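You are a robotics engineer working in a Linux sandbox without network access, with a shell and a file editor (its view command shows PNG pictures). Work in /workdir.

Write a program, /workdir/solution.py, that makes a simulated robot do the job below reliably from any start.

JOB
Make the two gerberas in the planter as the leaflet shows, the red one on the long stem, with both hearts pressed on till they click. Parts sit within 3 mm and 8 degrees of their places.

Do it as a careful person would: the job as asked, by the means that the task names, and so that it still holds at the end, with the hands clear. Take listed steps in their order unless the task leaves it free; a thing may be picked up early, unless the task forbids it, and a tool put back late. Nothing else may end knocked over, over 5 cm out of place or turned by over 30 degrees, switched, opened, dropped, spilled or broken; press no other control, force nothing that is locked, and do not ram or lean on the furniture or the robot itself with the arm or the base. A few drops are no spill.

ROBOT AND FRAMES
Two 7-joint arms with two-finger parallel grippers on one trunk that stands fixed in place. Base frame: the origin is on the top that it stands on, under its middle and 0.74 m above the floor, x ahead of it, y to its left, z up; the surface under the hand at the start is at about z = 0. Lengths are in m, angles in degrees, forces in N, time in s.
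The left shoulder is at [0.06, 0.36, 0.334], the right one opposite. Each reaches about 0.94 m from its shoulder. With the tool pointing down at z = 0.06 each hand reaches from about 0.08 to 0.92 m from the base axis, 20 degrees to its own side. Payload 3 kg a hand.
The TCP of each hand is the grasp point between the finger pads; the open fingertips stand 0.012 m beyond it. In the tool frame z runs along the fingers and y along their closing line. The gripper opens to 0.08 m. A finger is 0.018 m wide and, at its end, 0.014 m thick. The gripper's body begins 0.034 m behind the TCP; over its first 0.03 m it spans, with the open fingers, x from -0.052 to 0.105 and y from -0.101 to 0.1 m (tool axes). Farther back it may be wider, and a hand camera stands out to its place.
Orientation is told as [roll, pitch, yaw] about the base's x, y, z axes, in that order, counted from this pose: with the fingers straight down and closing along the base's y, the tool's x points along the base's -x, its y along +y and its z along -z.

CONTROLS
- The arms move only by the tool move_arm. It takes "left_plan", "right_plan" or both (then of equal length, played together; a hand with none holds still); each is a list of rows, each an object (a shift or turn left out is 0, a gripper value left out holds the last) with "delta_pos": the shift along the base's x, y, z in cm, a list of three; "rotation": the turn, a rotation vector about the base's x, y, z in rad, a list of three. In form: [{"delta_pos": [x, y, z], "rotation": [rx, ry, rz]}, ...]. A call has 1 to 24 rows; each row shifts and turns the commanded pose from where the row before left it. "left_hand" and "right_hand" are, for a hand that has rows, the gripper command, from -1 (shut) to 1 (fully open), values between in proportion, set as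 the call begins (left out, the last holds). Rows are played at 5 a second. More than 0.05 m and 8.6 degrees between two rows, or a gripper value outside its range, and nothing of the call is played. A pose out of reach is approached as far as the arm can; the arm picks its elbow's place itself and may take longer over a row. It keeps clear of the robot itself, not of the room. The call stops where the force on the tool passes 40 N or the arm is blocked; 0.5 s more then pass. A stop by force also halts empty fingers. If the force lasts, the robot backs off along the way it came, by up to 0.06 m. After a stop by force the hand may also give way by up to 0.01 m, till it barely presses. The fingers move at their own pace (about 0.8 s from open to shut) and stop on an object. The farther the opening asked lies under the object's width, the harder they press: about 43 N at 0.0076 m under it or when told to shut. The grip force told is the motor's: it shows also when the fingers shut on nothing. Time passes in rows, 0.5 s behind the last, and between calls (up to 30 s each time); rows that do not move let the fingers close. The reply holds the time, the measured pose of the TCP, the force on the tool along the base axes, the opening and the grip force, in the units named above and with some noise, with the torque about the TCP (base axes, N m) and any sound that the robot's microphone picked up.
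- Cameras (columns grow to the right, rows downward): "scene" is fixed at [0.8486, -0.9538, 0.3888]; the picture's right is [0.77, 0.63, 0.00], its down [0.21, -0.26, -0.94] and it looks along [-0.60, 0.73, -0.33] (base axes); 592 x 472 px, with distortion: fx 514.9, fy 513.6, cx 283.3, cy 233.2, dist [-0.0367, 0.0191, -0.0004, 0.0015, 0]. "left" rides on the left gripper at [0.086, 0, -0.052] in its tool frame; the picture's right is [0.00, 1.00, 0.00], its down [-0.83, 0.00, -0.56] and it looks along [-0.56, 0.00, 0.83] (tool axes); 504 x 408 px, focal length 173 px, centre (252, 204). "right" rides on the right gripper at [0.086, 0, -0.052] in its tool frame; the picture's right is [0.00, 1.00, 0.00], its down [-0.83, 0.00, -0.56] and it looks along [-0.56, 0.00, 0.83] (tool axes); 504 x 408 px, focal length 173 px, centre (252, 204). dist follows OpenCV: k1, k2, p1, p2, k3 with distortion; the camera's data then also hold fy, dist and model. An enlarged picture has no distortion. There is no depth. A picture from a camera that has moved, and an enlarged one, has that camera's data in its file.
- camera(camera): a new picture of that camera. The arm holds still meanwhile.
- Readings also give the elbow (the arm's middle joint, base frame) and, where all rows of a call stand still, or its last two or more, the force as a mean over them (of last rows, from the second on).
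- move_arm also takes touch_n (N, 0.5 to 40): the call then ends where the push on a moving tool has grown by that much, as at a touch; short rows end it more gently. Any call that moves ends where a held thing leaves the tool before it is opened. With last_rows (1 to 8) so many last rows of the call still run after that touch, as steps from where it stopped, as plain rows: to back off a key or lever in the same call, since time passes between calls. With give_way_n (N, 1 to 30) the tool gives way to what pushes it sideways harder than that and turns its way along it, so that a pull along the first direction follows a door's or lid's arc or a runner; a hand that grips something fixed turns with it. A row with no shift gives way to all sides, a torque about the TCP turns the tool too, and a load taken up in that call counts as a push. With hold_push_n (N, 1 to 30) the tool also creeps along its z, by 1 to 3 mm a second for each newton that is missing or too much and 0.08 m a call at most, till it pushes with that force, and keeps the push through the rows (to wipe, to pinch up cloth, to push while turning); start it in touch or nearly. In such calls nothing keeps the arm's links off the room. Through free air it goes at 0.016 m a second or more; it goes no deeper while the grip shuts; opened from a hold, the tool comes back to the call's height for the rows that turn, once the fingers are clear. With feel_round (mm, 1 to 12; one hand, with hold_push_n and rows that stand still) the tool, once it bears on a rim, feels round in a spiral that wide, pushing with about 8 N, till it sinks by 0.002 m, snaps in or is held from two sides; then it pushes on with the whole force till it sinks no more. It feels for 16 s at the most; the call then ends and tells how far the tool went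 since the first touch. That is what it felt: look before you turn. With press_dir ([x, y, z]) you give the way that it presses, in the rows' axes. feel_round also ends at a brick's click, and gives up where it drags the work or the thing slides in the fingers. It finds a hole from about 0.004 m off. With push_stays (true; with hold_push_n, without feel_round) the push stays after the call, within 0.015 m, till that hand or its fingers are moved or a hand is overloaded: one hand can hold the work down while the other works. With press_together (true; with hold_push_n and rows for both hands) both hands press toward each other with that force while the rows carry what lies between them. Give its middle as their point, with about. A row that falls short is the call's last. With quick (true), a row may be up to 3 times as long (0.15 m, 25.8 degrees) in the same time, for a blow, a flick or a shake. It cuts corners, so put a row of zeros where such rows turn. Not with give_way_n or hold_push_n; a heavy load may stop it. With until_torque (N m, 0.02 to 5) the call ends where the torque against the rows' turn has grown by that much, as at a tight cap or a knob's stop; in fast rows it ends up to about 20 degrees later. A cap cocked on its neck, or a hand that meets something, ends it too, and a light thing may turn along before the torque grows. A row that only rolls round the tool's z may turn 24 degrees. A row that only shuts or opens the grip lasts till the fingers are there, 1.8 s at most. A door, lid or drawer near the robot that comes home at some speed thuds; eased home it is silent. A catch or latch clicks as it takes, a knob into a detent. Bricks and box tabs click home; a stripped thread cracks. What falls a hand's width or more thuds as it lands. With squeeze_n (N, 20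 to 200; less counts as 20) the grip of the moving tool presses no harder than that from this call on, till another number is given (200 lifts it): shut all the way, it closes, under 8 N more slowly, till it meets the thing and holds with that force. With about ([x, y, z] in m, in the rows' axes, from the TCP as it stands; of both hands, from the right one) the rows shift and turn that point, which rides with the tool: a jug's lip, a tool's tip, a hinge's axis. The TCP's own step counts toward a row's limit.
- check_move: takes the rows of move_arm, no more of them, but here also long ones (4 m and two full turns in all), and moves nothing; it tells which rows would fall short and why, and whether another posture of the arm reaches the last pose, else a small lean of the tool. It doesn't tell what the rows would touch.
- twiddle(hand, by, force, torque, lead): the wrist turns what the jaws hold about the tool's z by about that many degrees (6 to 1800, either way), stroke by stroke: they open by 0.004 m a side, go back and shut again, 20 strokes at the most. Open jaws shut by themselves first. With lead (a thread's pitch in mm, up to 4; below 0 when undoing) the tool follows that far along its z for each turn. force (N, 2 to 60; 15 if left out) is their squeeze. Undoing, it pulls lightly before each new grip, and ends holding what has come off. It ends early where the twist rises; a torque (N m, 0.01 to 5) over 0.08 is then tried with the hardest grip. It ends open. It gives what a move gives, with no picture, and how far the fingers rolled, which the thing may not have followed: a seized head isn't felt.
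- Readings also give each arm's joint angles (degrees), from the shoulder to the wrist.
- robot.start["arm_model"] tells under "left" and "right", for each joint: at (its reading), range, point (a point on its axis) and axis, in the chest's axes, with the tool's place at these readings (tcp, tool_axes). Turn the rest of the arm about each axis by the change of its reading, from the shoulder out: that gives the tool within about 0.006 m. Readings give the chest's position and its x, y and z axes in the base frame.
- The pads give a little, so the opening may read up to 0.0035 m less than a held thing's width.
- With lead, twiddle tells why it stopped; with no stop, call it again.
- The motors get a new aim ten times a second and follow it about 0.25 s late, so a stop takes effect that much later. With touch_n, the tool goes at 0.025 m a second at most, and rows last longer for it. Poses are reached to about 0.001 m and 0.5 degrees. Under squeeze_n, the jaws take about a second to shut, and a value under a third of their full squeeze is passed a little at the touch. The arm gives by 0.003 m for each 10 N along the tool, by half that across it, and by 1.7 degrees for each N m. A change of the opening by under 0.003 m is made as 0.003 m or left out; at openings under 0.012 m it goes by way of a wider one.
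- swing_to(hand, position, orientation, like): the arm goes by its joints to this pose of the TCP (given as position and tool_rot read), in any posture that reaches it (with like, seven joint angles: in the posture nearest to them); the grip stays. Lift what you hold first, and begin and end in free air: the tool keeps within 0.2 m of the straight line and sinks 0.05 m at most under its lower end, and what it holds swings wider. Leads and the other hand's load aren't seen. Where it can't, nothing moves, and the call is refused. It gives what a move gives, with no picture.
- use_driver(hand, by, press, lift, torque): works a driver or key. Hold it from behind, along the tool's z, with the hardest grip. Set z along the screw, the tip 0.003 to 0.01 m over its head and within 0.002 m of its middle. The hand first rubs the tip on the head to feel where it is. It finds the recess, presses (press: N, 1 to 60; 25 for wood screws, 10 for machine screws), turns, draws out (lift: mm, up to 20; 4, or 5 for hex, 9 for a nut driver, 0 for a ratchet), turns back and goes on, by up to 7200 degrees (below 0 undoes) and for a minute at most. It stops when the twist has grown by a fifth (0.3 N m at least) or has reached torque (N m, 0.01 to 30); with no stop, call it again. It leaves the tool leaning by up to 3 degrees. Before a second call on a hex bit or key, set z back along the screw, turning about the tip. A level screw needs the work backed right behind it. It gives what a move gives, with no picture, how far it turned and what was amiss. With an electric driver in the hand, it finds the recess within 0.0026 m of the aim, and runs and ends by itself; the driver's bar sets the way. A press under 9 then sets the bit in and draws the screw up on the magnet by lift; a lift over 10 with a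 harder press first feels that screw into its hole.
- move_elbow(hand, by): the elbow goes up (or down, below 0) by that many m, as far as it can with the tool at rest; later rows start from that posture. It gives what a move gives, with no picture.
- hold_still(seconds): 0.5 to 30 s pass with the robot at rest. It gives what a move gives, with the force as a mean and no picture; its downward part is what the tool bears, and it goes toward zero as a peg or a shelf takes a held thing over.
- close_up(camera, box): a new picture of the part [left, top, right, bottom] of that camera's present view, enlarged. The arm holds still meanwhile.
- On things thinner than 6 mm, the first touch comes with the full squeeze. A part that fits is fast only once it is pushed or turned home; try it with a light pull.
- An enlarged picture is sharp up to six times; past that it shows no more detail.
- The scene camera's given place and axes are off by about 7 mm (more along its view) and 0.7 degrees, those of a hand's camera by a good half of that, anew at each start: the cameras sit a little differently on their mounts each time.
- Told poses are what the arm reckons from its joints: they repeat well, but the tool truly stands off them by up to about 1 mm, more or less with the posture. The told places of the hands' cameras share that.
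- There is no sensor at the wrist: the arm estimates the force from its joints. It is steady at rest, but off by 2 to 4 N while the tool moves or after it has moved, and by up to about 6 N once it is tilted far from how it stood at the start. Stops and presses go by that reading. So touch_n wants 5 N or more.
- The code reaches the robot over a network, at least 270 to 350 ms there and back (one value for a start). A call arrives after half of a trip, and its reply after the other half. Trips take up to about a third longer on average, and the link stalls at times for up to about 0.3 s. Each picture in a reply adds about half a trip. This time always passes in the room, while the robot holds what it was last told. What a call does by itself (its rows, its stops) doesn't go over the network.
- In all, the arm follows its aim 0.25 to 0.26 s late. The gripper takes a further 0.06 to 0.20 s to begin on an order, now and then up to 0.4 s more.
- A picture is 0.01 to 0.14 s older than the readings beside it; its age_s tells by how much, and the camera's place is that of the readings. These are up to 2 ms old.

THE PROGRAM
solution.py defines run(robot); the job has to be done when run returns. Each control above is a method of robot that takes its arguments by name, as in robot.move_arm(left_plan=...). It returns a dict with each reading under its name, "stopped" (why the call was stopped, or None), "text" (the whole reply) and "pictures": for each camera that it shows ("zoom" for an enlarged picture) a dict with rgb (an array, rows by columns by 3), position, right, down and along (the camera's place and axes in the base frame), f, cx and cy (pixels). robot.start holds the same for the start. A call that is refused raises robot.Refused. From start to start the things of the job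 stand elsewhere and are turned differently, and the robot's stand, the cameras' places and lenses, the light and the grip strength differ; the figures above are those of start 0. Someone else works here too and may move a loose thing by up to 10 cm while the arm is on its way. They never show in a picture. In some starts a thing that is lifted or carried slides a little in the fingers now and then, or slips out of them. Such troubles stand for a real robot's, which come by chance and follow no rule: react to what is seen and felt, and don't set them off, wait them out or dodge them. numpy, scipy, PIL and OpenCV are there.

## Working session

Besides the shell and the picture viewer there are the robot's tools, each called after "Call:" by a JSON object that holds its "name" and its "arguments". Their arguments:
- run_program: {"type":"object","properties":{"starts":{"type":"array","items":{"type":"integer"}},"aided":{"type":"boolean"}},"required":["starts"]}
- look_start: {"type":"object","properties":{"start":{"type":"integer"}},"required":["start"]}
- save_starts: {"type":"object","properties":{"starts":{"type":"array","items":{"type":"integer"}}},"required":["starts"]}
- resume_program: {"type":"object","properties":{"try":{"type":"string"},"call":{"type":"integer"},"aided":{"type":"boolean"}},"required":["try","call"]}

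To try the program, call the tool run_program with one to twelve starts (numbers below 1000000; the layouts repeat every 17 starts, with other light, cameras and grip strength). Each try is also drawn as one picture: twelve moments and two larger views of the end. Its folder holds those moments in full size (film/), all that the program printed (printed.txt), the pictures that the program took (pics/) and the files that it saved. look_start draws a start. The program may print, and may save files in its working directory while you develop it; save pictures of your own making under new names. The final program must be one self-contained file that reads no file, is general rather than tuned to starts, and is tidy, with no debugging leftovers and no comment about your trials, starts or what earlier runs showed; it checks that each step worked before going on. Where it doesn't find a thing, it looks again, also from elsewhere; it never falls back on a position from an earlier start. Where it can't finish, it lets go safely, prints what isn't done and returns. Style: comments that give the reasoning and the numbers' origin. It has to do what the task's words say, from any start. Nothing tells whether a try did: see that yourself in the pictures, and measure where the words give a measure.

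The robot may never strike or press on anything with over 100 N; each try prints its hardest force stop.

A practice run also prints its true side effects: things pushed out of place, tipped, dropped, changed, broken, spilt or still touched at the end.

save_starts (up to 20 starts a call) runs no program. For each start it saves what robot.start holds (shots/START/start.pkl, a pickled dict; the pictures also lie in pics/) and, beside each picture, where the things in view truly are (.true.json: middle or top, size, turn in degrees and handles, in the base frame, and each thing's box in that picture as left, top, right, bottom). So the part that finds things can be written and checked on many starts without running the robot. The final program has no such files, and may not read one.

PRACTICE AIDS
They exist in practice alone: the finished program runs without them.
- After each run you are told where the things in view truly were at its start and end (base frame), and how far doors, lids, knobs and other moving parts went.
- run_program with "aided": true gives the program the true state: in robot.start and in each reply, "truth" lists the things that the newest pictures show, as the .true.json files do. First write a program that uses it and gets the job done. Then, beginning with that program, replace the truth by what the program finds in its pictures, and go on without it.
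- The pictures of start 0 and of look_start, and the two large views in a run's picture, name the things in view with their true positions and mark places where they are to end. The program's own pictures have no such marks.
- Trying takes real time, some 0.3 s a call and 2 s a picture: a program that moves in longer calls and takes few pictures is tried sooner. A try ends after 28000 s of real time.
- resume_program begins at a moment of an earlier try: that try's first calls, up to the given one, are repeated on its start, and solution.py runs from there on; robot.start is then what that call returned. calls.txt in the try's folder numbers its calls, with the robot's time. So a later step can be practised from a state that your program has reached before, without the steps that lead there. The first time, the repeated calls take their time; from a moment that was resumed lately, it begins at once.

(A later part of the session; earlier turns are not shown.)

View /workdir/g1.png

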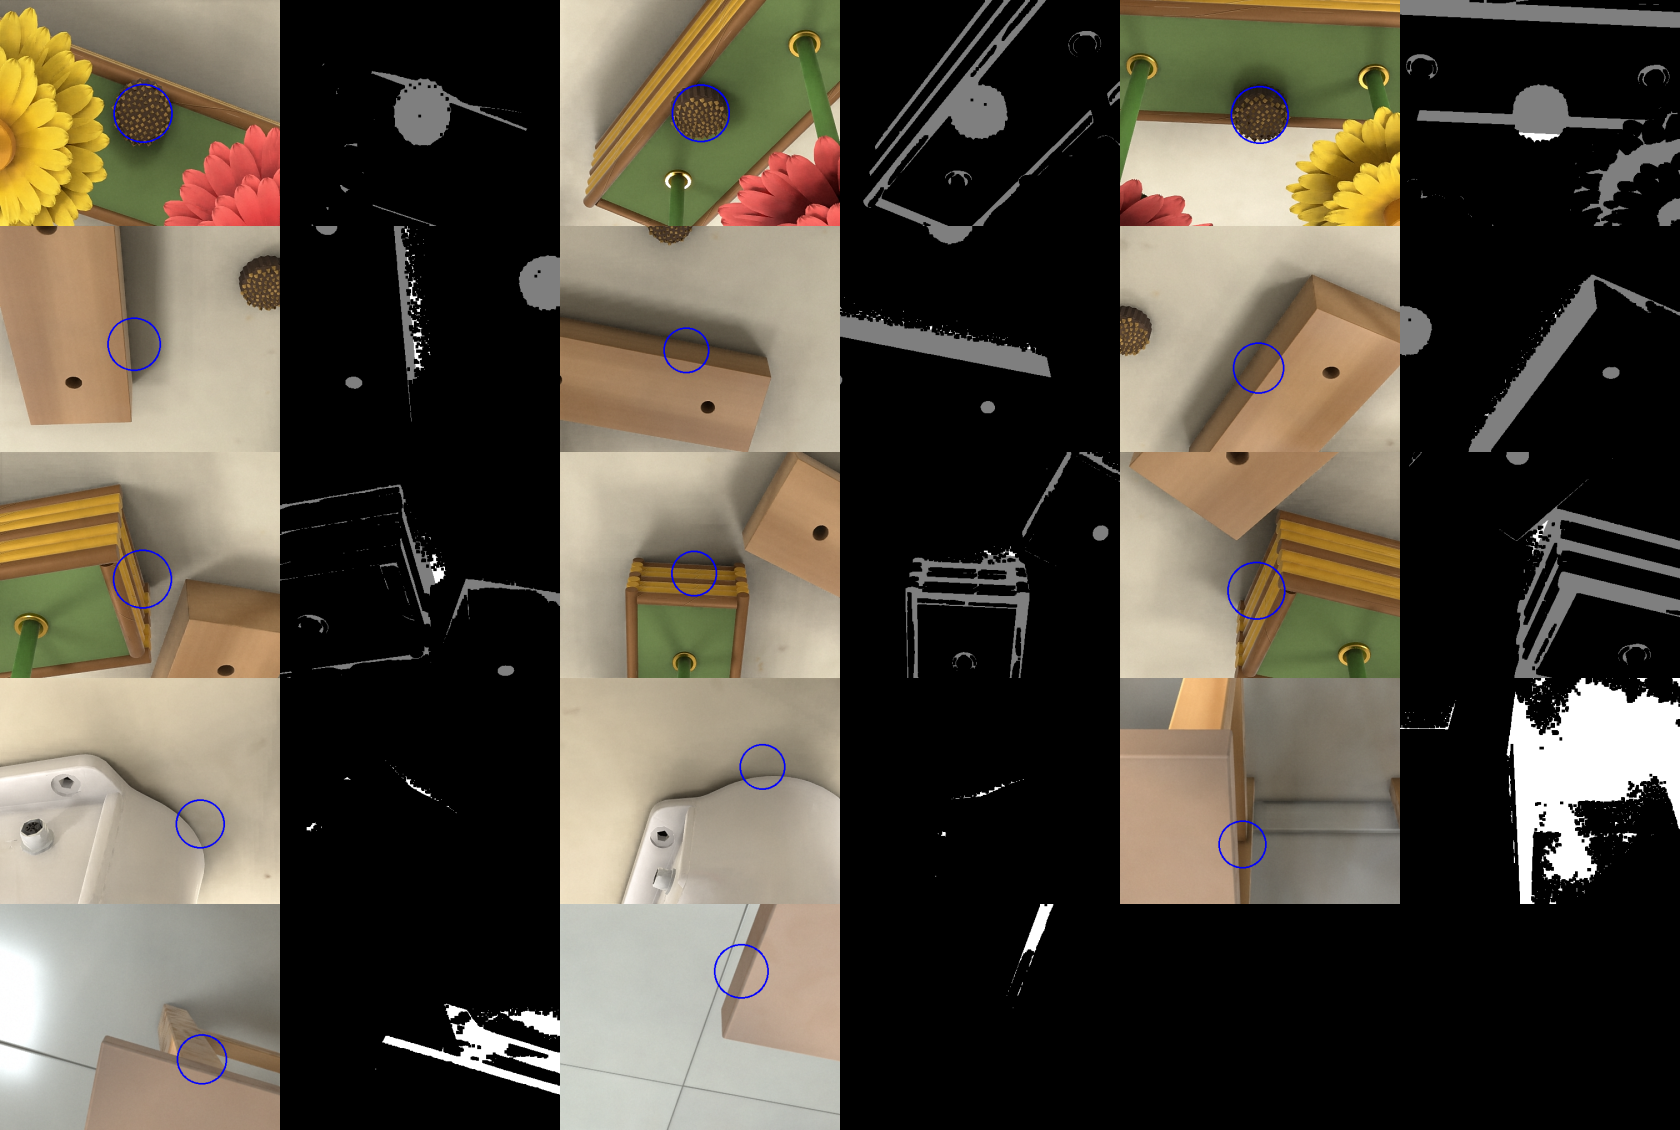

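```bash
cd /workdir; python3 lg.py runs/032_start40 64 75 q | cut -c1-230; grep -E "^(7[0-2]|10[89]|11[0-3]) " runs/032_start40/log.txt | grep -E "short|reach" | cut -c1-500; python3 lg.py runs/032_start39 864 877 | cut -c1-170
```

```text
64 swing_to right swing<follow<travel t=122.9 [0.3246,0.1202,0.1332] [-6.8,1.1,152.4] F[-0.3,1.1,1.9] w=0.08 q=[69,16,-7,133,2,24,-93] dq=1.5  
65 swing_to right swing<follow<travel t=125.7 [0.1301,0.1918,0.1131] [0.2,14.4,-109.7] F[0.3,-1.0,0.0] w=0.08 q=[97,20,-13,135,3,11,-168] dq=0.3  
67 close_up right look_at<measure<pick #33  
   sight 0.94 [1.  5.1 0. ] measure
68 right go<pick<pick t=130.3 [0.137,0.2137,0.0445] [-0.3,13.9,-110.5] F[0.8,0.8,2.4] w=0.08 q=[91,32,-7,128,4,6,-168]  
69 right go<pick<pick t=132.0 [0.1386,0.2191,0.0235] [-0.2,13.9,-110.5] F[0.4,-1.6,2.7] w=0.08 q=[90,36,-6,126,4,5,-168]  {'right hand out of reach, approached as far as the arm can': "row 1 (row 1: t
70 right go<pick<pick t=133.1 [0.1389,0.219,0.0219] [-0.2,14.0,-110.5] F[0.1,-1.3,2.6] w=0.08 q=[90,36,-6,126,4,5,-168]  {'right hand out of reach, approached as far as the arm can': "row 1 (row 1: th
71 right grip<pick<pick t=134.2 [0.1389,0.2191,0.0221] [-0.3,14.0,-110.5] F[0.4,-1.2,2.5] w=0.08 q=[90,36,-6,126,4,5,-168]  
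72 right go<pick<pick t=135.8 [0.1307,0.1954,0.1185] [-0.3,14.3,-110.4] F[0.3,0.2,0.2] w=0.08 q=[95,19,-11,135,2,12,-166]  
>>> the right hand did not get there: out of reach
73 swing_to right swing<follow<withdraw t=138.4 [0.3946,0.0378,0.3003] [-0.1,0.1,-143.6] F[-0.6,0.6,0.3] w=0.08 q=[57,-3,-7,127,0,56,-166] dq=6.8  
74 swing_to left swing<follow<take_stock t=139.7 [0.3329,0.1306,0.7671] [-0.2,0.0,-39.9] F[0.0,-0.5,-0.9] w=0.08 q=[42,-9,-1,57,0,131,0] dq=1.6  
75 swing_to right swing<follow<take_stock t=143.6 [0.4243,-0.076,0.5716] [8.7,7.8,86.0] F[0.5,-0.7,-0.3] w=0.08 q=[45,-6,-6,88,0,110,-47] dq=1.3  
70 135s move_arm right go<pick<pick t=133.1 [0.1389,0.219,0.0219] [-0.2,14.0,-110.5] F[0.1,-1.3,2.6] w=0.08 q=[90,36,-6,126,4,5,-168]  {'right hand out of reach, approached as far as the arm can': "row 1 (row 1: the arm would meet the robot's body; short by 0.006 m and 0.0 degrees)"}
113 218s check_move right can_go<approach<pick  {'right hand would fall short': "row 3, 4 (row 3: the arm would meet the robot's body; short by 0.014 m and 0.0 degrees; no clear posture reaches the last pose from here; it does with the tool turned by [11.0, -10.0, 0.0] degrees about the base axes)"}
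864 left go<pick<pick t=1456.3 [0.4772,-0.2062,0.0148] [0.0,0.3,20.1] F[-0.8,0.3,0.4] w=0.0422  
865 close_up left look_at<sighted<close_in_sight #296  
   sight 0.79 [ 0.1  0.4 -0. ] sighted
866 left grip<close_in_sight<pick t=1458.5 [0.4771,-0.2061,0.0146] [0.0,0.3,20.1] F[-0.7,0.1,0.3] w=0.0271  
867 close_up left look_at<sighted<close_in_sight #297  
   sight 0.70 [ 0.6  0.8 -0. ] sighted
868 left go<pick<pick t=1460.9 [0.4778,-0.2066,0.1155] [0.1,0.3,20.1] F[-1.2,-0.6,-0.5] w=0.0271  
869 swing_to right swing<follow<rest t=1463.6 [0.2654,-0.0675,0.7669] [0.2,0.2,55.0] F[-0.2,-0.9,0.6] w=0.0308 dq=1.6  
870 swing_to right swing<follow<rest t=1465.6 [0.3951,-0.2383,0.7669] [-0.1,0.2,19.9] F[1.8,-0.4,0.9] w=0.0308 dq=1.1  
871 swing_to left swing<follow<travel t=1467.9 [0.2385,-0.3287,0.2556] [0.1,0.1,-34.6] F[-1.1,-0.4,-1.3] w=0.0271 dq=1.7  
873 close_up left look_at<measure<thread #298  
   sight 0.63 [1.6 0.5 0. ] measure
875 left go<measure<thread t=1473.4 [0.2865,-0.3637,0.196] [0.1,0.1,-35.1] F[-1.7,0.1,0.0] w=0.0271  
876 close_up left look_at<measure<thread #299  
   sight 0.76 [-1.9 -0.4  0. ] measure
>>> two views of the stem's tip disagree
877 swing_to left swing<follow<withdraw t=1476.0 [0.36,-0.2285,0.3318] [7.5,-3.5,-21.6] F[-0.5,-0.1,-0.9] w=0.0271 dq=0.5  
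```

```bash
cd /workdir && ls && wc -l src/*.py && cat ed.py build.py
```

```text
build.py
data.py
dd.py
dev_aided.py
dev_drop.py
dev_guard.py
dev_head.py
dev_inject.py
dev_log.py
dev_probe.py
dev_run.py
dev_slide.py
dev_slip.py
dev_t5.py
dev_truth.py
dev_turn.py
dev_x.py
dump.py
e1.py
e2.py
e3.py
ed.py
f1.py
f2.py
f3.py
f4.py
g0.png
g1.png
g1.py
g2.png
g2.py
guardS.pkl
h1.py
lay.py
lg.py
lib.py
m1.png
m10.pkl
m2.png
mm.py
mock.py
mont.py
o1.txt
o2.txt
p1.py
p2.py
p3.py
p4.py
p5.py
p6.py
p7.py
pics
plot.py
pole.py
q1.py
q2.py
q3.py
q4.py
q5.py
q6.py
q7.py
q8.py
q9.py
r1.py
r2.py
r3.py
rect.py
runs
s1.py
s2.py
s3.py
s4.py
shots
solution.py
src
src_bak1
src_bak2
src_bak3
start0
sv.py
t1.py
t2.py
t3.py
t4.py
t5.py
top.py
trk.py
truth.py
u1.py
u2.py
v1.py
w1.py
w2.py
w3.py
w4.py
w5.py
w6.py
w7.py
x1.py
   254 src/a_kin.py
   312 src/b_plan.py
   162 src/c_fit.py
   242 src/d_hand.py
   204 src/e_find.py
   127 src/e_find_z.py
   858 src/f_job.py
  2159 total
def sub(f,a,b,n=1):
    s=open(f).read(); assert s.count(a)>=1,(f,a); assert n==0 or s.count(a)==1,(f,a,'many'); open(f,'w').write(s.replace(a,b))
def between(f,a,b,new):
    s=open(f).read(); i=s.index(a); j=s.index(b,i) if b else len(s); open(f,'w').write(s[:i]+new+s[j:])
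A='src/a_kin.py'; B='src/b_plan.py'; C='src/c_fit.py'; H='src/d_hand.py'; F='src/e_find.py'; J='src/f_job.py'
import sys,glob
extra=sys.argv[1:]
src=''.join(open(f).read() for f in sorted(glob.glob('/workdir/src/*.py')))
open('/workdir/solution.py','w').write(src+''.join(open(f).read() for f in extra))
```

```bash
cd /workdir && cat src/f_job.py
```

```text
# ---------------------------------------------------------------- routes

# held: where the part is to lie in the tool's axes. direct: whether it can then go straight to its flower.
Grasp = namedtuple("Grasp", "worth hand held direct")

PLACING_PITCHES = (0, 0.25, 0.5)            # a lowered camera would see the held part too flat
FETCHING_PITCHES = PLACING_PITCHES + (-0.18, -0.35, 0.68, 0.85)     # beyond these the hand meets the table

# Grips for fallen parts, the best first, as pitches at which the part would stand upright.
RIM_PITCHES = (np.pi, -2.89, 2.94, -2.64, 2.79, -2.29, 1.2, -0.9, 1.57, -1.2)
SHAFT_PITCHES = (-1.57, -1.75, -1.35, -2.05, -1.05, 1.57, 1.75, 1.35)


def camera_side(axes):
    return np.cross(UP, axes[..., 1])


def pick_route(part, held, under=()):
    """First look, way in and grip; and a second look from where the camera is nearly above the part."""
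    camera = np.linalg.norm(np.cross(CAMERA - held.point, held.axis))
    opening = min(held.width + 0.014 + 2 * abs(held.point[1]), JAWS)

    def places(axes):
        grip = part.point - axes @ held.point
        away = part.axis if part.kind in STEMS and part.axis[2] > 0.7 else -axes[..., 2]
        if held.width < JAWS:
            return [grip + distance * away for distance in (0.1, 0.06, 0.03, 0)]
        # The jaws come down where the ring is narrower than they are, and slide on to it.
        off = grip - part.point
        off = 0.014 * unit(off - part.axis * dot(off, part.axis)[..., None])
        return [grip + off + distance * away for distance in (0.1, 0.05, 0)] + [grip]

    def aside(axes):
        return places(axes)[-1] + 0.04 * UP - (camera - 0.025) * camera_side(axes)

    # However the part lies, the hand has to come from above and keep its fingertips off the table.
    axes = tipped(part.axis) @ tool_axes(YAWS, upright_pitch(held))
    tips = places(axes)[-1][:, 2] + 0.012 * axes[:, 2, 2] - abs(axes[:, 2, :2]) @ [0.009, opening / 2 + 0.014]
    # The part may lie close to others without harm, as it only rises from among them.
    load = [(x, y, z, radius - 0.02) for x, y, z, radius in held.balls() if part.kind not in STEMS]
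    return Route(axes[(axes[:, 2, 2] < -0.3) & (tips > 0.001)], places, aside, dict(load=load, skip=[part, *under], opening=opening))


def laying_route(held, spot):
    """The way down to a spot of the table, with the part as nearly upright as may be; or else lying flat."""
    pitch = upright_pitch(held)
    if held.kind in STEMS or abs(pitch) > UPSIDE_DOWN:
        pitch -= np.sign(pitch) * (np.pi / 2 if held.kind in STEMS else np.pi)
    pitch = np.clip(pitch, min(FETCHING_PITCHES), max(FETCHING_PITCHES))
    up = tool_axes(0, pitch)[2]
    lowest = min(held.point @ up, held.foot() @ up - held.kind.radius * np.linalg.norm(np.cross(held.axis, up)))

    def places(axes):
        return [spot - level(axes @ held.middle()) + (height - lowest) * UP for height in (0.08, 0.01, 0)]

    return Route(tool_axes(YAWS, pitch), places, None, dict(load=held.balls(), opening=min(held.width + 0.014, JAWS)))


def passing_route(part, held, distances):
    """The way of either hand to a part that is passed from one to the other in free air."""
    def places(axes):
        return [part.point - axes @ held.point - distance * axes[..., 2] for distance in distances]

    return Route(tipped(part.axis) @ tool_axes(YAWS[::6], upright_pitch(held)), places, None, dict(opening=JAWS))


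def place_route(held, mouth, depth, skip):
    """First look, way down and seat for a held part whose foot goes in at the mouth; and a second look."""
    camera = CAMERA - held.foot()
    above, beside = camera @ held.axis, np.linalg.norm(np.cross(camera, held.axis))

    def past_the_part(axes, height, least):
        back = ((held.kind.radius + 0.012) * (height + above) - beside * height) / above
        return mouth - axes @ held.foot() + height * UP - max(back, least) * camera_side(axes)

    def places(axes):
        first = past_the_part(axes, 0.04 if held.kind in STEMS else 0.09, 0)
        return [first] + [mouth - axes @ held.foot() + height * UP for height in (0.06, 0.01, -depth)]

    def aside(axes):
        return past_the_part(axes, 0.03, beside - 0.025)

    scene = dict(load=held.balls(), skip=skip, opening=held.kind.width + 0.012)
    return Route(tool_axes(YAWS, upright_pitch(held)), places, aside, scene)


def ease(room, hand, route):
    """The gap with which a hand can follow a route; beyond 2 cm it makes no difference."""
    return min(max([way.gap for way in postures(room, hand, route)], default=-1), 0.02)


# ---------------------------------------------------------------- the two arms at the table

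class Bench:
    """Getting about, and knowing where things are."""

    def __init__(self, robot):
        readings = {key: value for key, value in robot.start.items() if key.startswith(("left_", "right_"))}
        left, right = self.hands = [Hand(robot, name, readings) for name in ("left", "right")]
        left.other, right.other = right, left
        self.room = Room()
        self.flowers = ([], [])     # the parts fitted, from the stem up: yellow flower, red flower
        self.sockets = None
        self.table = None           # an outline within which there surely is table
        self.resting = set()
        self.charts = []            # the last views from above
        self.lost_at = None         # where the working hand was when something last went missing

    def loose(self, kind=None):
        fitted = self.flowers[0] + self.flowers[1]
        return [part for part in self.room.parts if part not in fitted and kind in (None, part.kind)]

    def wanted(self, kind):
        """How many parts of a kind must be lying about."""
        used = self.flowers[0] + self.flowers[1] + [hand.held for hand in self.hands if hand.held]
        return sum(step.count(kind) for step in STEPS) - sum(part.kind is kind for part in used)

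    def follow(self, hand, goals):
        """Swing to the first of some postures to which there is a free way."""
        for goal in goals:
            way = joint_path(self.room, hand, goal, load=hand.load())
            if way is not None:
                self.resting.discard(hand)
                for station in way:
                    hand.swing(station)
                return True
        return False

    def withdraw(self, hand):
        """Leave the other arm room to turn."""
        if hand not in self.resting and in_its_sweep(hand, hand.q):
            q = high_stations(hand.arm, [hand.q[6]])
            q = q[~in_its_sweep(hand, q) & (gaps(self.room, hand, q, load=hand.load(), other_q=hand.other.q) > AMPLE)]
            self.follow(hand, q[np.argsort(np.linalg.norm(q - hand.q, axis=1))][:3])

    def rest(self, hand, keep_clear):
        """Have an arm wait where it leaves the other one these postures."""
        best = max([gap for _, gap in rest_postures(self.room, hand, keep_clear)[:1]], default=0)
        if hand not in self.resting or arms_apart(hand, hand.q, keep_clear).min() < min(best, 0.045) - 0.005:
            self.withdraw(hand.other)
            if self.follow(hand, [q for q, _ in rest_postures(self.room, hand, keep_clear)[:4]]):
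                self.resting.add(hand)
        return hand in self.resting

    def travel(self, hand, q):
        """Bring a hand to the first of some postures, with the other arm out of the way of them all."""
        for _ in range(2):
            if self.rest(hand.other, q) and self.follow(hand, q[:1]):
                return
            self.rest(hand, hand.other.q[None])
        raise Trouble(f"no free way for the {hand.name} arm")

    def approach(self, hand, route):
        """Go to a route's first place in the best posture. Returns the tool's axes."""
        for _ in range(6):
            way = next(iter(postures(self.room, hand, route)), None)
            if way is None:
                break
            hand.bound_for = hand.arm.frames(way.q[-1])[6]
            try:
                self.travel(hand, way.q)
                if hand.can_go(*route.places(way.axes)[1:]):
                    return way.axes
            except Slipped:
                raise
            except Trouble as trouble:
                print(trouble)
            hand.shun()
        raise Trouble(f"the {hand.name} hand has no room there")

    # ------------------------------------------------------------ looking round

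    def survey(self):
        """Find the leaflet, which tells where the wall is; then all the rest; then set the cameras up."""
        views = {hand: [hand.seen_through(hand.lens)] for hand in self.hands}
        pairs = []
        for spin, lift in ((0, 0.1), (1.0, 0.08), (-2.0, -0.08)):
            for hand in self.hands:
                if spin:
                    hand.go(hand.tcp, turn(2, spin) @ hand.axes, wary=True)
                    views[hand].append(hand.look())
                hand.go(hand.tcp + lift * (UP + 0.5 * unit(level(hand.arm.shoulder - hand.tcp))))
                views[hand].append(hand.look())
                pairs.append(views[hand][-2:])
            self.room.leaflet = find_leaflet(pairs)
            if self.room.leaflet:
                break
        else:
            raise Trouble("the leaflet was not found")
        # Until the things are found, keep above the tallest of them.
        self.room.floor = LONG_STEM.height + 0.02
        overviews = self.take_stock()
        self.room.floor = 0.0
        middle, back, half = self.room.leaflet
        self.table = cv2.convexHull(np.float32([place[:2] for place in (
            [part.point for part in self.room.parts] + [hand.arm.shoulder for hand in self.hands]
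            + [middle + side * half * np.cross(UP, back) for side in (-1, 1)])]))
        for hand in self.hands:
            try:
                self.calibrate(hand)
            except Trouble as trouble:
                print(trouble)
                return self.take_stock()
            for view in views[hand] + [view for seer, view in overviews if seer is hand]:
                view.eye, view.axes = hand.seated(view.eye, view.axes)
        # The same pictures now place everything to about 2 mm.
        self.room.leaflet = find_leaflet(pairs + [(views[hand][-1], view) for hand, view in overviews]) or self.room.leaflet
        self.sockets = self.room.planter = self.room.block = None
        self.read([view for _, view in overviews])
        for part in self.room.parts:
            part.sure = True

    def take_stock(self):
        """Look down from high above, from more and more places until nothing is missing."""
        self.lost_at = min((hand.tcp for hand in self.hands), key=lambda tcp: tcp[2])
        places, overviews = GRID[::10, ::10].reshape(-1, 3), []
        places = places[work_area(self.room, places) & (places[:, 0] > 0) & (abs(places[:, 1]) < 0.65)]
        for inward in (0.7, 0.1, 1.3):
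            for hand in self.hands:
                self.withdraw(hand)
            free = [hand for hand in self.hands if not hand.held]
            for hand in free:
                goals = [held_high(-np.sign(hand.arm.shoulder[1]) * (inward + more)) for more in (0, 0.2, -0.2, 0.5, -0.5)]
                if self.follow(hand, [q for q in goals if gaps(self.room, hand, q, other_q=hand.other.q) > AMPLE]):
                    self.resting.add(hand)
            overviews += [(hand, hand.look_closely(places)) for hand in free if hand in self.resting]
            if overviews and self.read([view for _, view in overviews]):
                break
        if self.sockets is None:
            raise Trouble("the planter was not found")
        return overviews

    def read(self, views):
        """Take the places of all things from some views. Tells whether all were found."""
        room, before = self.room, self.loose()
        self.charts = charts = [Chart(view, room) for view in views]
        complete = self.find_planter(charts)
        if self.sockets is None:
            return False
        room.parts = self.flowers[0] + self.flowers[1]
        for chart in charts:
            chart.cover(box_corners(room.planter, PLANTER + [0.008, 0.008, 0]))
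        block = find_box(charts, "wood", 0.02, BLOCK[:2], room.block)
        if block:
            room.block = (block[0] + BLOCK[2] * UP, block[1])
            room.parts += find_stems(charts, room.block, [kind for kind in STEMS if self.wanted(kind)])
            for chart in charts:
                chart.cover(box_corners(room.block, BLOCK + [0.008, 0.008, 0]))
        # Large rings come before small ones, for which a half hidden one could be taken.
        for kind in KINDS[2:]:
            for chart in charts:
                for part in room.parts:
                    chart.cover(part.corners())
            room.parts += find_discs(charts, kind, self.wanted(kind))
        complete = complete and room.block is not None and all(len(self.loose(kind)) == self.wanted(kind) for kind in KINDS)
        # From above, a part that is upside down looks the same; what was known of it holds only if it has not moved.
        for part in self.loose():
            same = [old for old in before if old.kind is part.kind and apart(old.middle(), part.middle()) < 0.006]
            part.sure = False
            if same:
                room.parts[room.parts.index(part)] = same[0]
                before.remove(same[0])
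        for old in before:
            if len(self.loose(old.kind)) < self.wanted(old.kind):
                old.sure = False
                room.parts.append(old)
        return complete

    def find_planter(self, charts):
        """Place the sockets and the flowers in them: by the felt, or by the large rings once these hide it."""
        heads = [(flower[2], find_discs(charts, flower[2].kind, 1, flower[2].foot()[2]))
                 for flower in self.flowers if len(flower) > 2]
        if heads:
            shifts = [level(found[0].point - ring.point) for ring, found in heads if found]
            if not shifts:
                return False
            sockets = [self.sockets[0] + shifts[0], self.sockets[1] + shifts[-1]]
        else:
            box = find_box(charts, "green", PLANTER[2], FELT, self.room.planter)
            if box is None:
                return False
            # The planter is the same from both sides; seen from the robot, the red flower is to be on the left.
            to_red = np.cross(UP, box[0]) if self.sockets is None else self.sockets[1] - self.sockets[0]
            half = SOCKET_PITCH / 2 * heading(box[1]) * np.sign(heading(box[1]) @ to_red)
            sockets = [box[0] + side * half + PLANTER[2] * UP for side in (-1, 1)]
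        # What has been measured from close by is better than this, unless the planter has moved.
        if self.sockets is None or apart(np.array(sockets), self.sockets).max() > 0.008:
            for socket, flower in zip(sockets, self.flowers):
                for part in flower:
                    part.point = level(socket) + part.point[2] * UP
< truncated lines 293-559 >
        hand.rise(depth - short + 0.03)
        if not bears:
            raise Lost(f"there was nothing under the {kind.name}")
        hand.askew = True
        raise Trouble(f"the {kind.name} stopped {1000 * short:.0f} mm short of its seat")

    def press_home(self, hand, mouth):
        """Press the held heart down, in steps of some 7 N, until it clicks. That takes under 20 N."""
        start = hand.force[2]
        while not hand.clicked() and hand.force[2] - start < 26 and hand.strain[2] > -0.02:
            if hand.push(level(mouth - hand.carried().foot()) - 0.004 * UP, 15) and not hand.strain.any():
                break
        hand.rise(0.0005)

    def thread(self, hand, flower, route):
        """Carry the held part to its flower and put it on its seat."""
        kind, fitted = hand.held.kind, self.flowers[flower]
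        mouth, depth, _ = self.destination(kind, flower, self.room)
        axes = self.approach(hand, route)
        if kind in STEMS:
            mouth = self.sockets[flower] = self.measure(hand, route, axes, SOCKET_OUTLINE, mouth, "socket")
        else:
            mouth = fitted[0].point = self.measure(hand, route, axes, pin_outline(len(fitted) - 1), mouth, "stem's tip")
        hand.go(mouth + 0.03 * UP - axes @ hand.held.foot(), axes)
        hand.remeasure()
        if abs(upright_pitch(hand.held) - np.arcsin(axes[2, 0])) > np.radians(2):
            raise Trouble(f"the {kind.name} has swung in the fingers")
        self.lower(hand, mouth, depth)
        if kind is HEART:
            self.press_home(hand, mouth)
        # The stem has 1 degree of play in its socket and stays as it is left, so it is set upright again.
        hand.go(hand.tcp + level(mouth - hand.carried().foot()))

    def sits(self, hand, part, flower):
        """Whether the camera shows a part as the topmost of its flower, rather than the one below it."""
        fitted = self.flowers[flower]
        tip, view = (fitted + [part])[0].point, hand.look_at(part.point, 0.035)
        outline, point = (HEART_OUTLINE, part.point) if part.kind is HEART else (pin_outline(len(fitted)), tip)
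        without = pin_outline(len(fitted) - 1).sight(view, tip, UP, 0.005)[1] if fitted else 0
        return outline.sight(view, point, UP, 0.005)[1] > max(without, 0.3)

    def place(self, hand, flower, route):
        """Fit the held part, and see that it sits. One that slips out over its flower may well drop on to its seat."""
        kind, pitch, opening = hand.held.kind, upright_pitch(hand.held), route.scene["opening"]
        hand.sounds, slipped = "", False
        try:
            self.thread(hand, flower, route)
        except Slipped as slip:
            if apart(hand.tcp, self.sockets[flower]) > 0.1:
                raise
            print(slip)
            slipped = True
        hand.let_go(opening)
        hand.rise(0.09)
        mouth, depth, skip = self.destination(kind, flower, self.room)
        part = Part(kind, mouth + (kind.height - depth) * UP)
        if slipped:
            self.approach(hand, place_route(as_gripped(kind, pitch), mouth, depth, skip))
        if not self.sits(hand, part, flower):
            raise Slipped(f"the {kind.name} is not on its seat")
        self.flowers[flower].append(part)
        self.room.parts.append(part)
        if kind is HEART and not hand.clicked():
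            self.undone.append(f"no click was heard from the {COLOURS[flower]} flower's heart")
            self.press_again(hand, part, mouth, as_gripped(kind, pitch))
            if hand.clicked():
                self.undone.pop()

    def press_again(self, hand, heart, mouth, held):
        """Grip a heart that lies on its stem, from straight above, and press it home."""
        grip = heart.point + 0.003 * UP - hand.axes @ held.point
        hand.go(grip + 0.04 * UP)
        try:
            hand.go(grip, wary=True)
            hand.grip(0)
            if hand.holds(HEART.width):
                hand.held = held
                self.press_home(hand, mouth)
        finally:
            hand.let_go(HEART.width + 0.012)
            hand.rise(0.09)

    def free_spot(self, hand):
        """A bare place on the table that this hand reaches, and from which its part can go straight to its flower."""
        room, kind = self.in_bloom(), hand.held.kind
        flower = next(k for k in (0, 1) if kind in [step[k] for step in STEPS[len(self.flowers[k]):]])
        room.parts += self.loose(SHORT_STEM) + self.loose(LONG_STEM)
        grid = GRID[::17, ::17].reshape(-1, 3)
        grid = grid[[cv2.pointPolygonTest(self.table, (x, y), True) > 0.02 for x, y, _ in grid]]
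        free = np.minimum.reduce([room.distance(grid + 0.01 * UP)] + [to_plinth(grid, h.arm.shoulder) for h in self.hands])
        target = self.destination(kind, flower, room)
        placer = max(self.hands, key=lambda h: ease(room, h, place_route(as_gripped(kind, 0), *target)) + 0.002 * (h is hand))
        # Room of more than 8 cm is no better; then the nearer place wins, unless the arms have to fold up tight there.
        worth = (np.minimum(free - kind.radius, 0.08) - 0.05 * (apart(grid, hand.tcp) + apart(grid, target[0]))
                 + 0.3 * np.minimum(grid[:, 0], 0.22))
        best, spot = SCANT, None
        for i in np.argsort(-worth):
            if best < 0.02 and free[i] > kind.radius + 0.015:
                gap = ease(room, placer, pick_route(Part(kind, grid[i] + kind.height * UP), as_gripped(kind, 0)))
                if gap > best:
                    gap = min(gap, ease(self.room, hand, laying_route(hand.held, grid[i])))
                if gap > best:
                    best, spot = gap, grid[i]
        if spot is None:
            raise Trouble(f"no place to lay the {kind.name} down")
        return spot

    def lay_down(self, hand):
        """Put the held part on a free spot of the table."""
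        kind, route = hand.held.kind, laying_route(hand.held, self.free_spot(hand))
        axes = self.approach(hand, route)
        first, near, _ = route.places(axes)
        hand.go(near, axes, wary=True)
        hand.push(-0.015 * UP, 6)
        hand.go(hand.tcp)
        part = hand.carried()
        if kind not in STEMS:
            part = Part(kind, level(part.middle()) + kind.height * UP)
        part.sure = kind not in STEMS and hand.carried().axis[2] > 0.98
        self.room.parts.append(part)
        hand.let_go(route.scene["opening"])
        hand.go(first)

    def meeting(self, giver, held):
        """Postures for the two hands, facing each other with their fingers crosswise, to pass a part; or None."""
        taker, best, found = giver.other, 0.012, None
        toward = unit(taker.arm.shoulder - giver.arm.shoulder)
        for x, z in ((0.4, 0.45), (0.3, 0.6), (0.3, 0.42), (0.42, 0.6), (0.22, 0.7), (0.33, 0.75), (0.2, 0.55)):
            for lean in ((0, 0, 0), (0, 0, 0.7), (0.6, 0, 0), (-0.6, 0, 0), (0, 0, -0.5), (0, 0, 1.7), (0, 0, -1.7)):
                part = Part(held.kind, (x, 0, z), unit(toward + lean))
                ours, theirs = (postures(self.room, hand, passing_route(part, grip, distances))
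                                for hand, grip, distances in ((giver, giver.held, [0]), (taker, held, [0.1, 0.05, 0])))
                pairs = [(one, two) for one in ours for two in theirs
                         if abs(one.axes[:, 1] @ two.axes[:, 1]) < 0.1 or held.kind in STEMS]
                for one, two in sorted(pairs, key=lambda pair: -pair[0].worth - pair[1].worth)[:40]:
                    balls = [hand.arm.balls(q) for hand, q in ((giver, one.q), (taker, two.q[-1:]))]
                    between = between_balls(*[x for middles, radii, link in balls for x in (middles[0, link < 7], radii[link < 7])])
                    gap = min(one.gap, two.gap, between.min())
                    if gap > best:
                        best, found = gap, (one, two)
                if best > 0.025:
                    return found
        return found

    def hand_over(self, giver):
        """Pass a part that is held the wrong way up to the other hand, which takes it from its top. Tells whether it could."""
        taker, kind = giver.other, giver.held.kind
        # The two arms' reckonings differ by up to 2 mm, so the fingertips stay that much farther from the petals.
        held = as_gripped(kind, 0, lowest=0.0035 if kind is HEART else PETALS + 0.0022)
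        ways = self.meeting(giver, held)
        if ways is None:
            return False
        taker.grip(kind.width + 0.014)
        self.travel(giver, ways[0].q)
        axes = ways[1].axes
        giver.go(giver.arm.frames(ways[0].q[0])[6][0], ways[0].axes)
        if not self.follow(taker, ways[1].q[:1]):
            raise Trouble(f"no free way for the {taker.name} arm")
        grip = giver.carried().point - axes @ held.point
        try:
            taker.go(grip - 0.025 * axes[:, 2], axes)
            taker.go(grip, wary=True)
            taker.grip(0)
            if not taker.holds(kind.width):
                raise Trouble(f"the {taker.name} hand missed the {kind.name}")
            giver.let_go(min(giver.held.width + 0.02, JAWS))
            taker.held, taker.askew = held, True
        finally:
            if not taker.held:
                taker.grip(kind.width + 0.014)
            taker.go(grip - (0.14 if kind in STEMS else 0.1) * axes[:, 2])
        return True

    def put_back(self, hand):
        """Stand the held stem in its hole in the block again."""
        kind = hand.held.kind
        route = place_route(hand.held, self.holes[kind], BLOCK[2], [self.room.block])
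        axes = self.approach(hand, route)
        hand.go(route.places(axes)[-2], axes, wary=True)
        hand.push(-(BLOCK[2] + 0.013) * UP, 6)
        hand.go(hand.tcp)
        self.room.parts.append(Part(kind, level(hand.carried().point) + kind.height * UP))
        hand.let_go(route.scene["opening"])
        hand.rise(0.09)

    def set_aside(self, hand):
        """Be rid of a part that can't be fitted as it is held, so that it can be taken anew."""
        held = hand.held
        wrong_way = abs(upright_pitch(held)) > (1 if held.kind in STEMS else UPSIDE_DOWN)
        if wrong_way and self.hand_over(hand):
            if held.kind in STEMS:
                hand.other.remeasure()
            else:
                self.lay_down(hand.other)
        elif held.kind in STEMS and not wrong_way:
            self.put_back(hand)
        else:
            self.lay_down(hand)

    def awkward(self):
        """A part that has to be moved before the work goes on, and a grasp for it; or None."""
        # A fallen part may lie on others, so it comes first.
        for part in sorted(self.loose(), key=lambda part: -part.middle()[2]):
            if not part.stands():
                grasp = self.choose(self.room, part) if part.axis[2] > 0.7 else self.choose_fallen(part)
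                if grasp.worth > -0.1:
                    return part, grasp
        # Before the first stem is set, so do those that the standing flowers would make hard to get at.
        for part in self.loose() if not self.flowers[0] else ():
            if part.kind not in STEMS and part.stands():
                later = self.choose(self.in_bloom(), part).worth
                if later < 0.008:
                    grasp = self.choose(self.room, part)
                    if grasp.worth > max(later + 0.004, -0.01):
                        return part, grasp
        return None

    def advance(self, kind, flower):
        """One move towards fitting the next part of a flower."""
        hand = next((hand for hand in self.hands if hand.held), None)
        if hand is None:
            self.account_for_parts()
            options = [(part, self.choose(self.room, part, flower)) for part in self.loose(kind) if part.stands()]
            part, grasp = self.awkward() or max(options, key=lambda option: option[1].worth + 0.1 * option[1].direct, default=(None, None))
            if part is None:
                raise Trouble(f"the {kind.name} lies where no hand can take it")
            self.pick(part, grasp)
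            hand = grasp.hand
            if not grasp.direct:
                return self.set_aside(hand)
        if hand.held.kind is kind and (kind in STEMS or not hand.askew) and (-0.3 if kind in STEMS else -0.1) < upright_pitch(hand.held) < 0.8:
            route = place_route(hand.held, *self.destination(kind, flower, self.room))
            if ease(self.room, hand, route) > 0:
                return self.place(hand, flower, route)
        self.set_aside(hand)

    def fit(self, kind, flower):
        before, lost, troubles = len(self.flowers[flower]), False, 0
        for _ in range(25):
            try:
                if lost:
                    self.take_stock()
                lost = False
                self.advance(kind, flower)
            except Trouble as trouble:
                print(trouble)
                lost, troubles = lost or isinstance(trouble, Lost), troubles + 1
                for hand in self.hands if not isinstance(trouble, Slipped) else ():
                    hand.shun()
            if len(self.flowers[flower]) > before:
                for hand in self.hands:
                    hand.shunned, hand.bound_for = [], None
                return
            if troubles == 12:
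                break
        raise Trouble(f"the {kind.name} could not be fitted")

    def work(self):
        self.survey()
        for step in STEPS:
            for flower, kind in enumerate(step):
                self.fit(kind, flower)

    def leave(self):
        """Put down what is still held, and raise both arms clear of the work."""
        for hand in sorted(self.hands, key=lambda hand: not hand.held):
            try:
                if hand.held:
                    hand.shunned = []
                    self.set_aside(hand)
            except Trouble as trouble:
                print(trouble)
            try:
                if hand.held:
                    # With no better place, it is let go straight below, where it first touches.
                    hand.push(-hand.carried().foot()[2] * UP, 6)
                    hand.go(hand.tcp)
                    hand.let_go(0.05)
                    hand.rise(0.06)
                if self.room.leaflet:
                    self.rest(hand, hand.other.q[None])
            except Trouble as trouble:
                print(trouble)

    def report(self):
        missing = [f"the {COLOURS[flower]} flower lacks its " + ", ".join(step[flower].name for step in STEPS[len(parts):])
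                   for flower, parts in enumerate(self.flowers) if len(parts) < len(STEPS)]
        print("Not done: " + "; ".join(missing + self.undone) if missing + self.undone else "Both gerberas are made.")


def run(robot):
    job = Job(robot)
    try:
        job.work()
    except Trouble as trouble:
        print(trouble)
    finally:
        job.leave()
        job.report()
```

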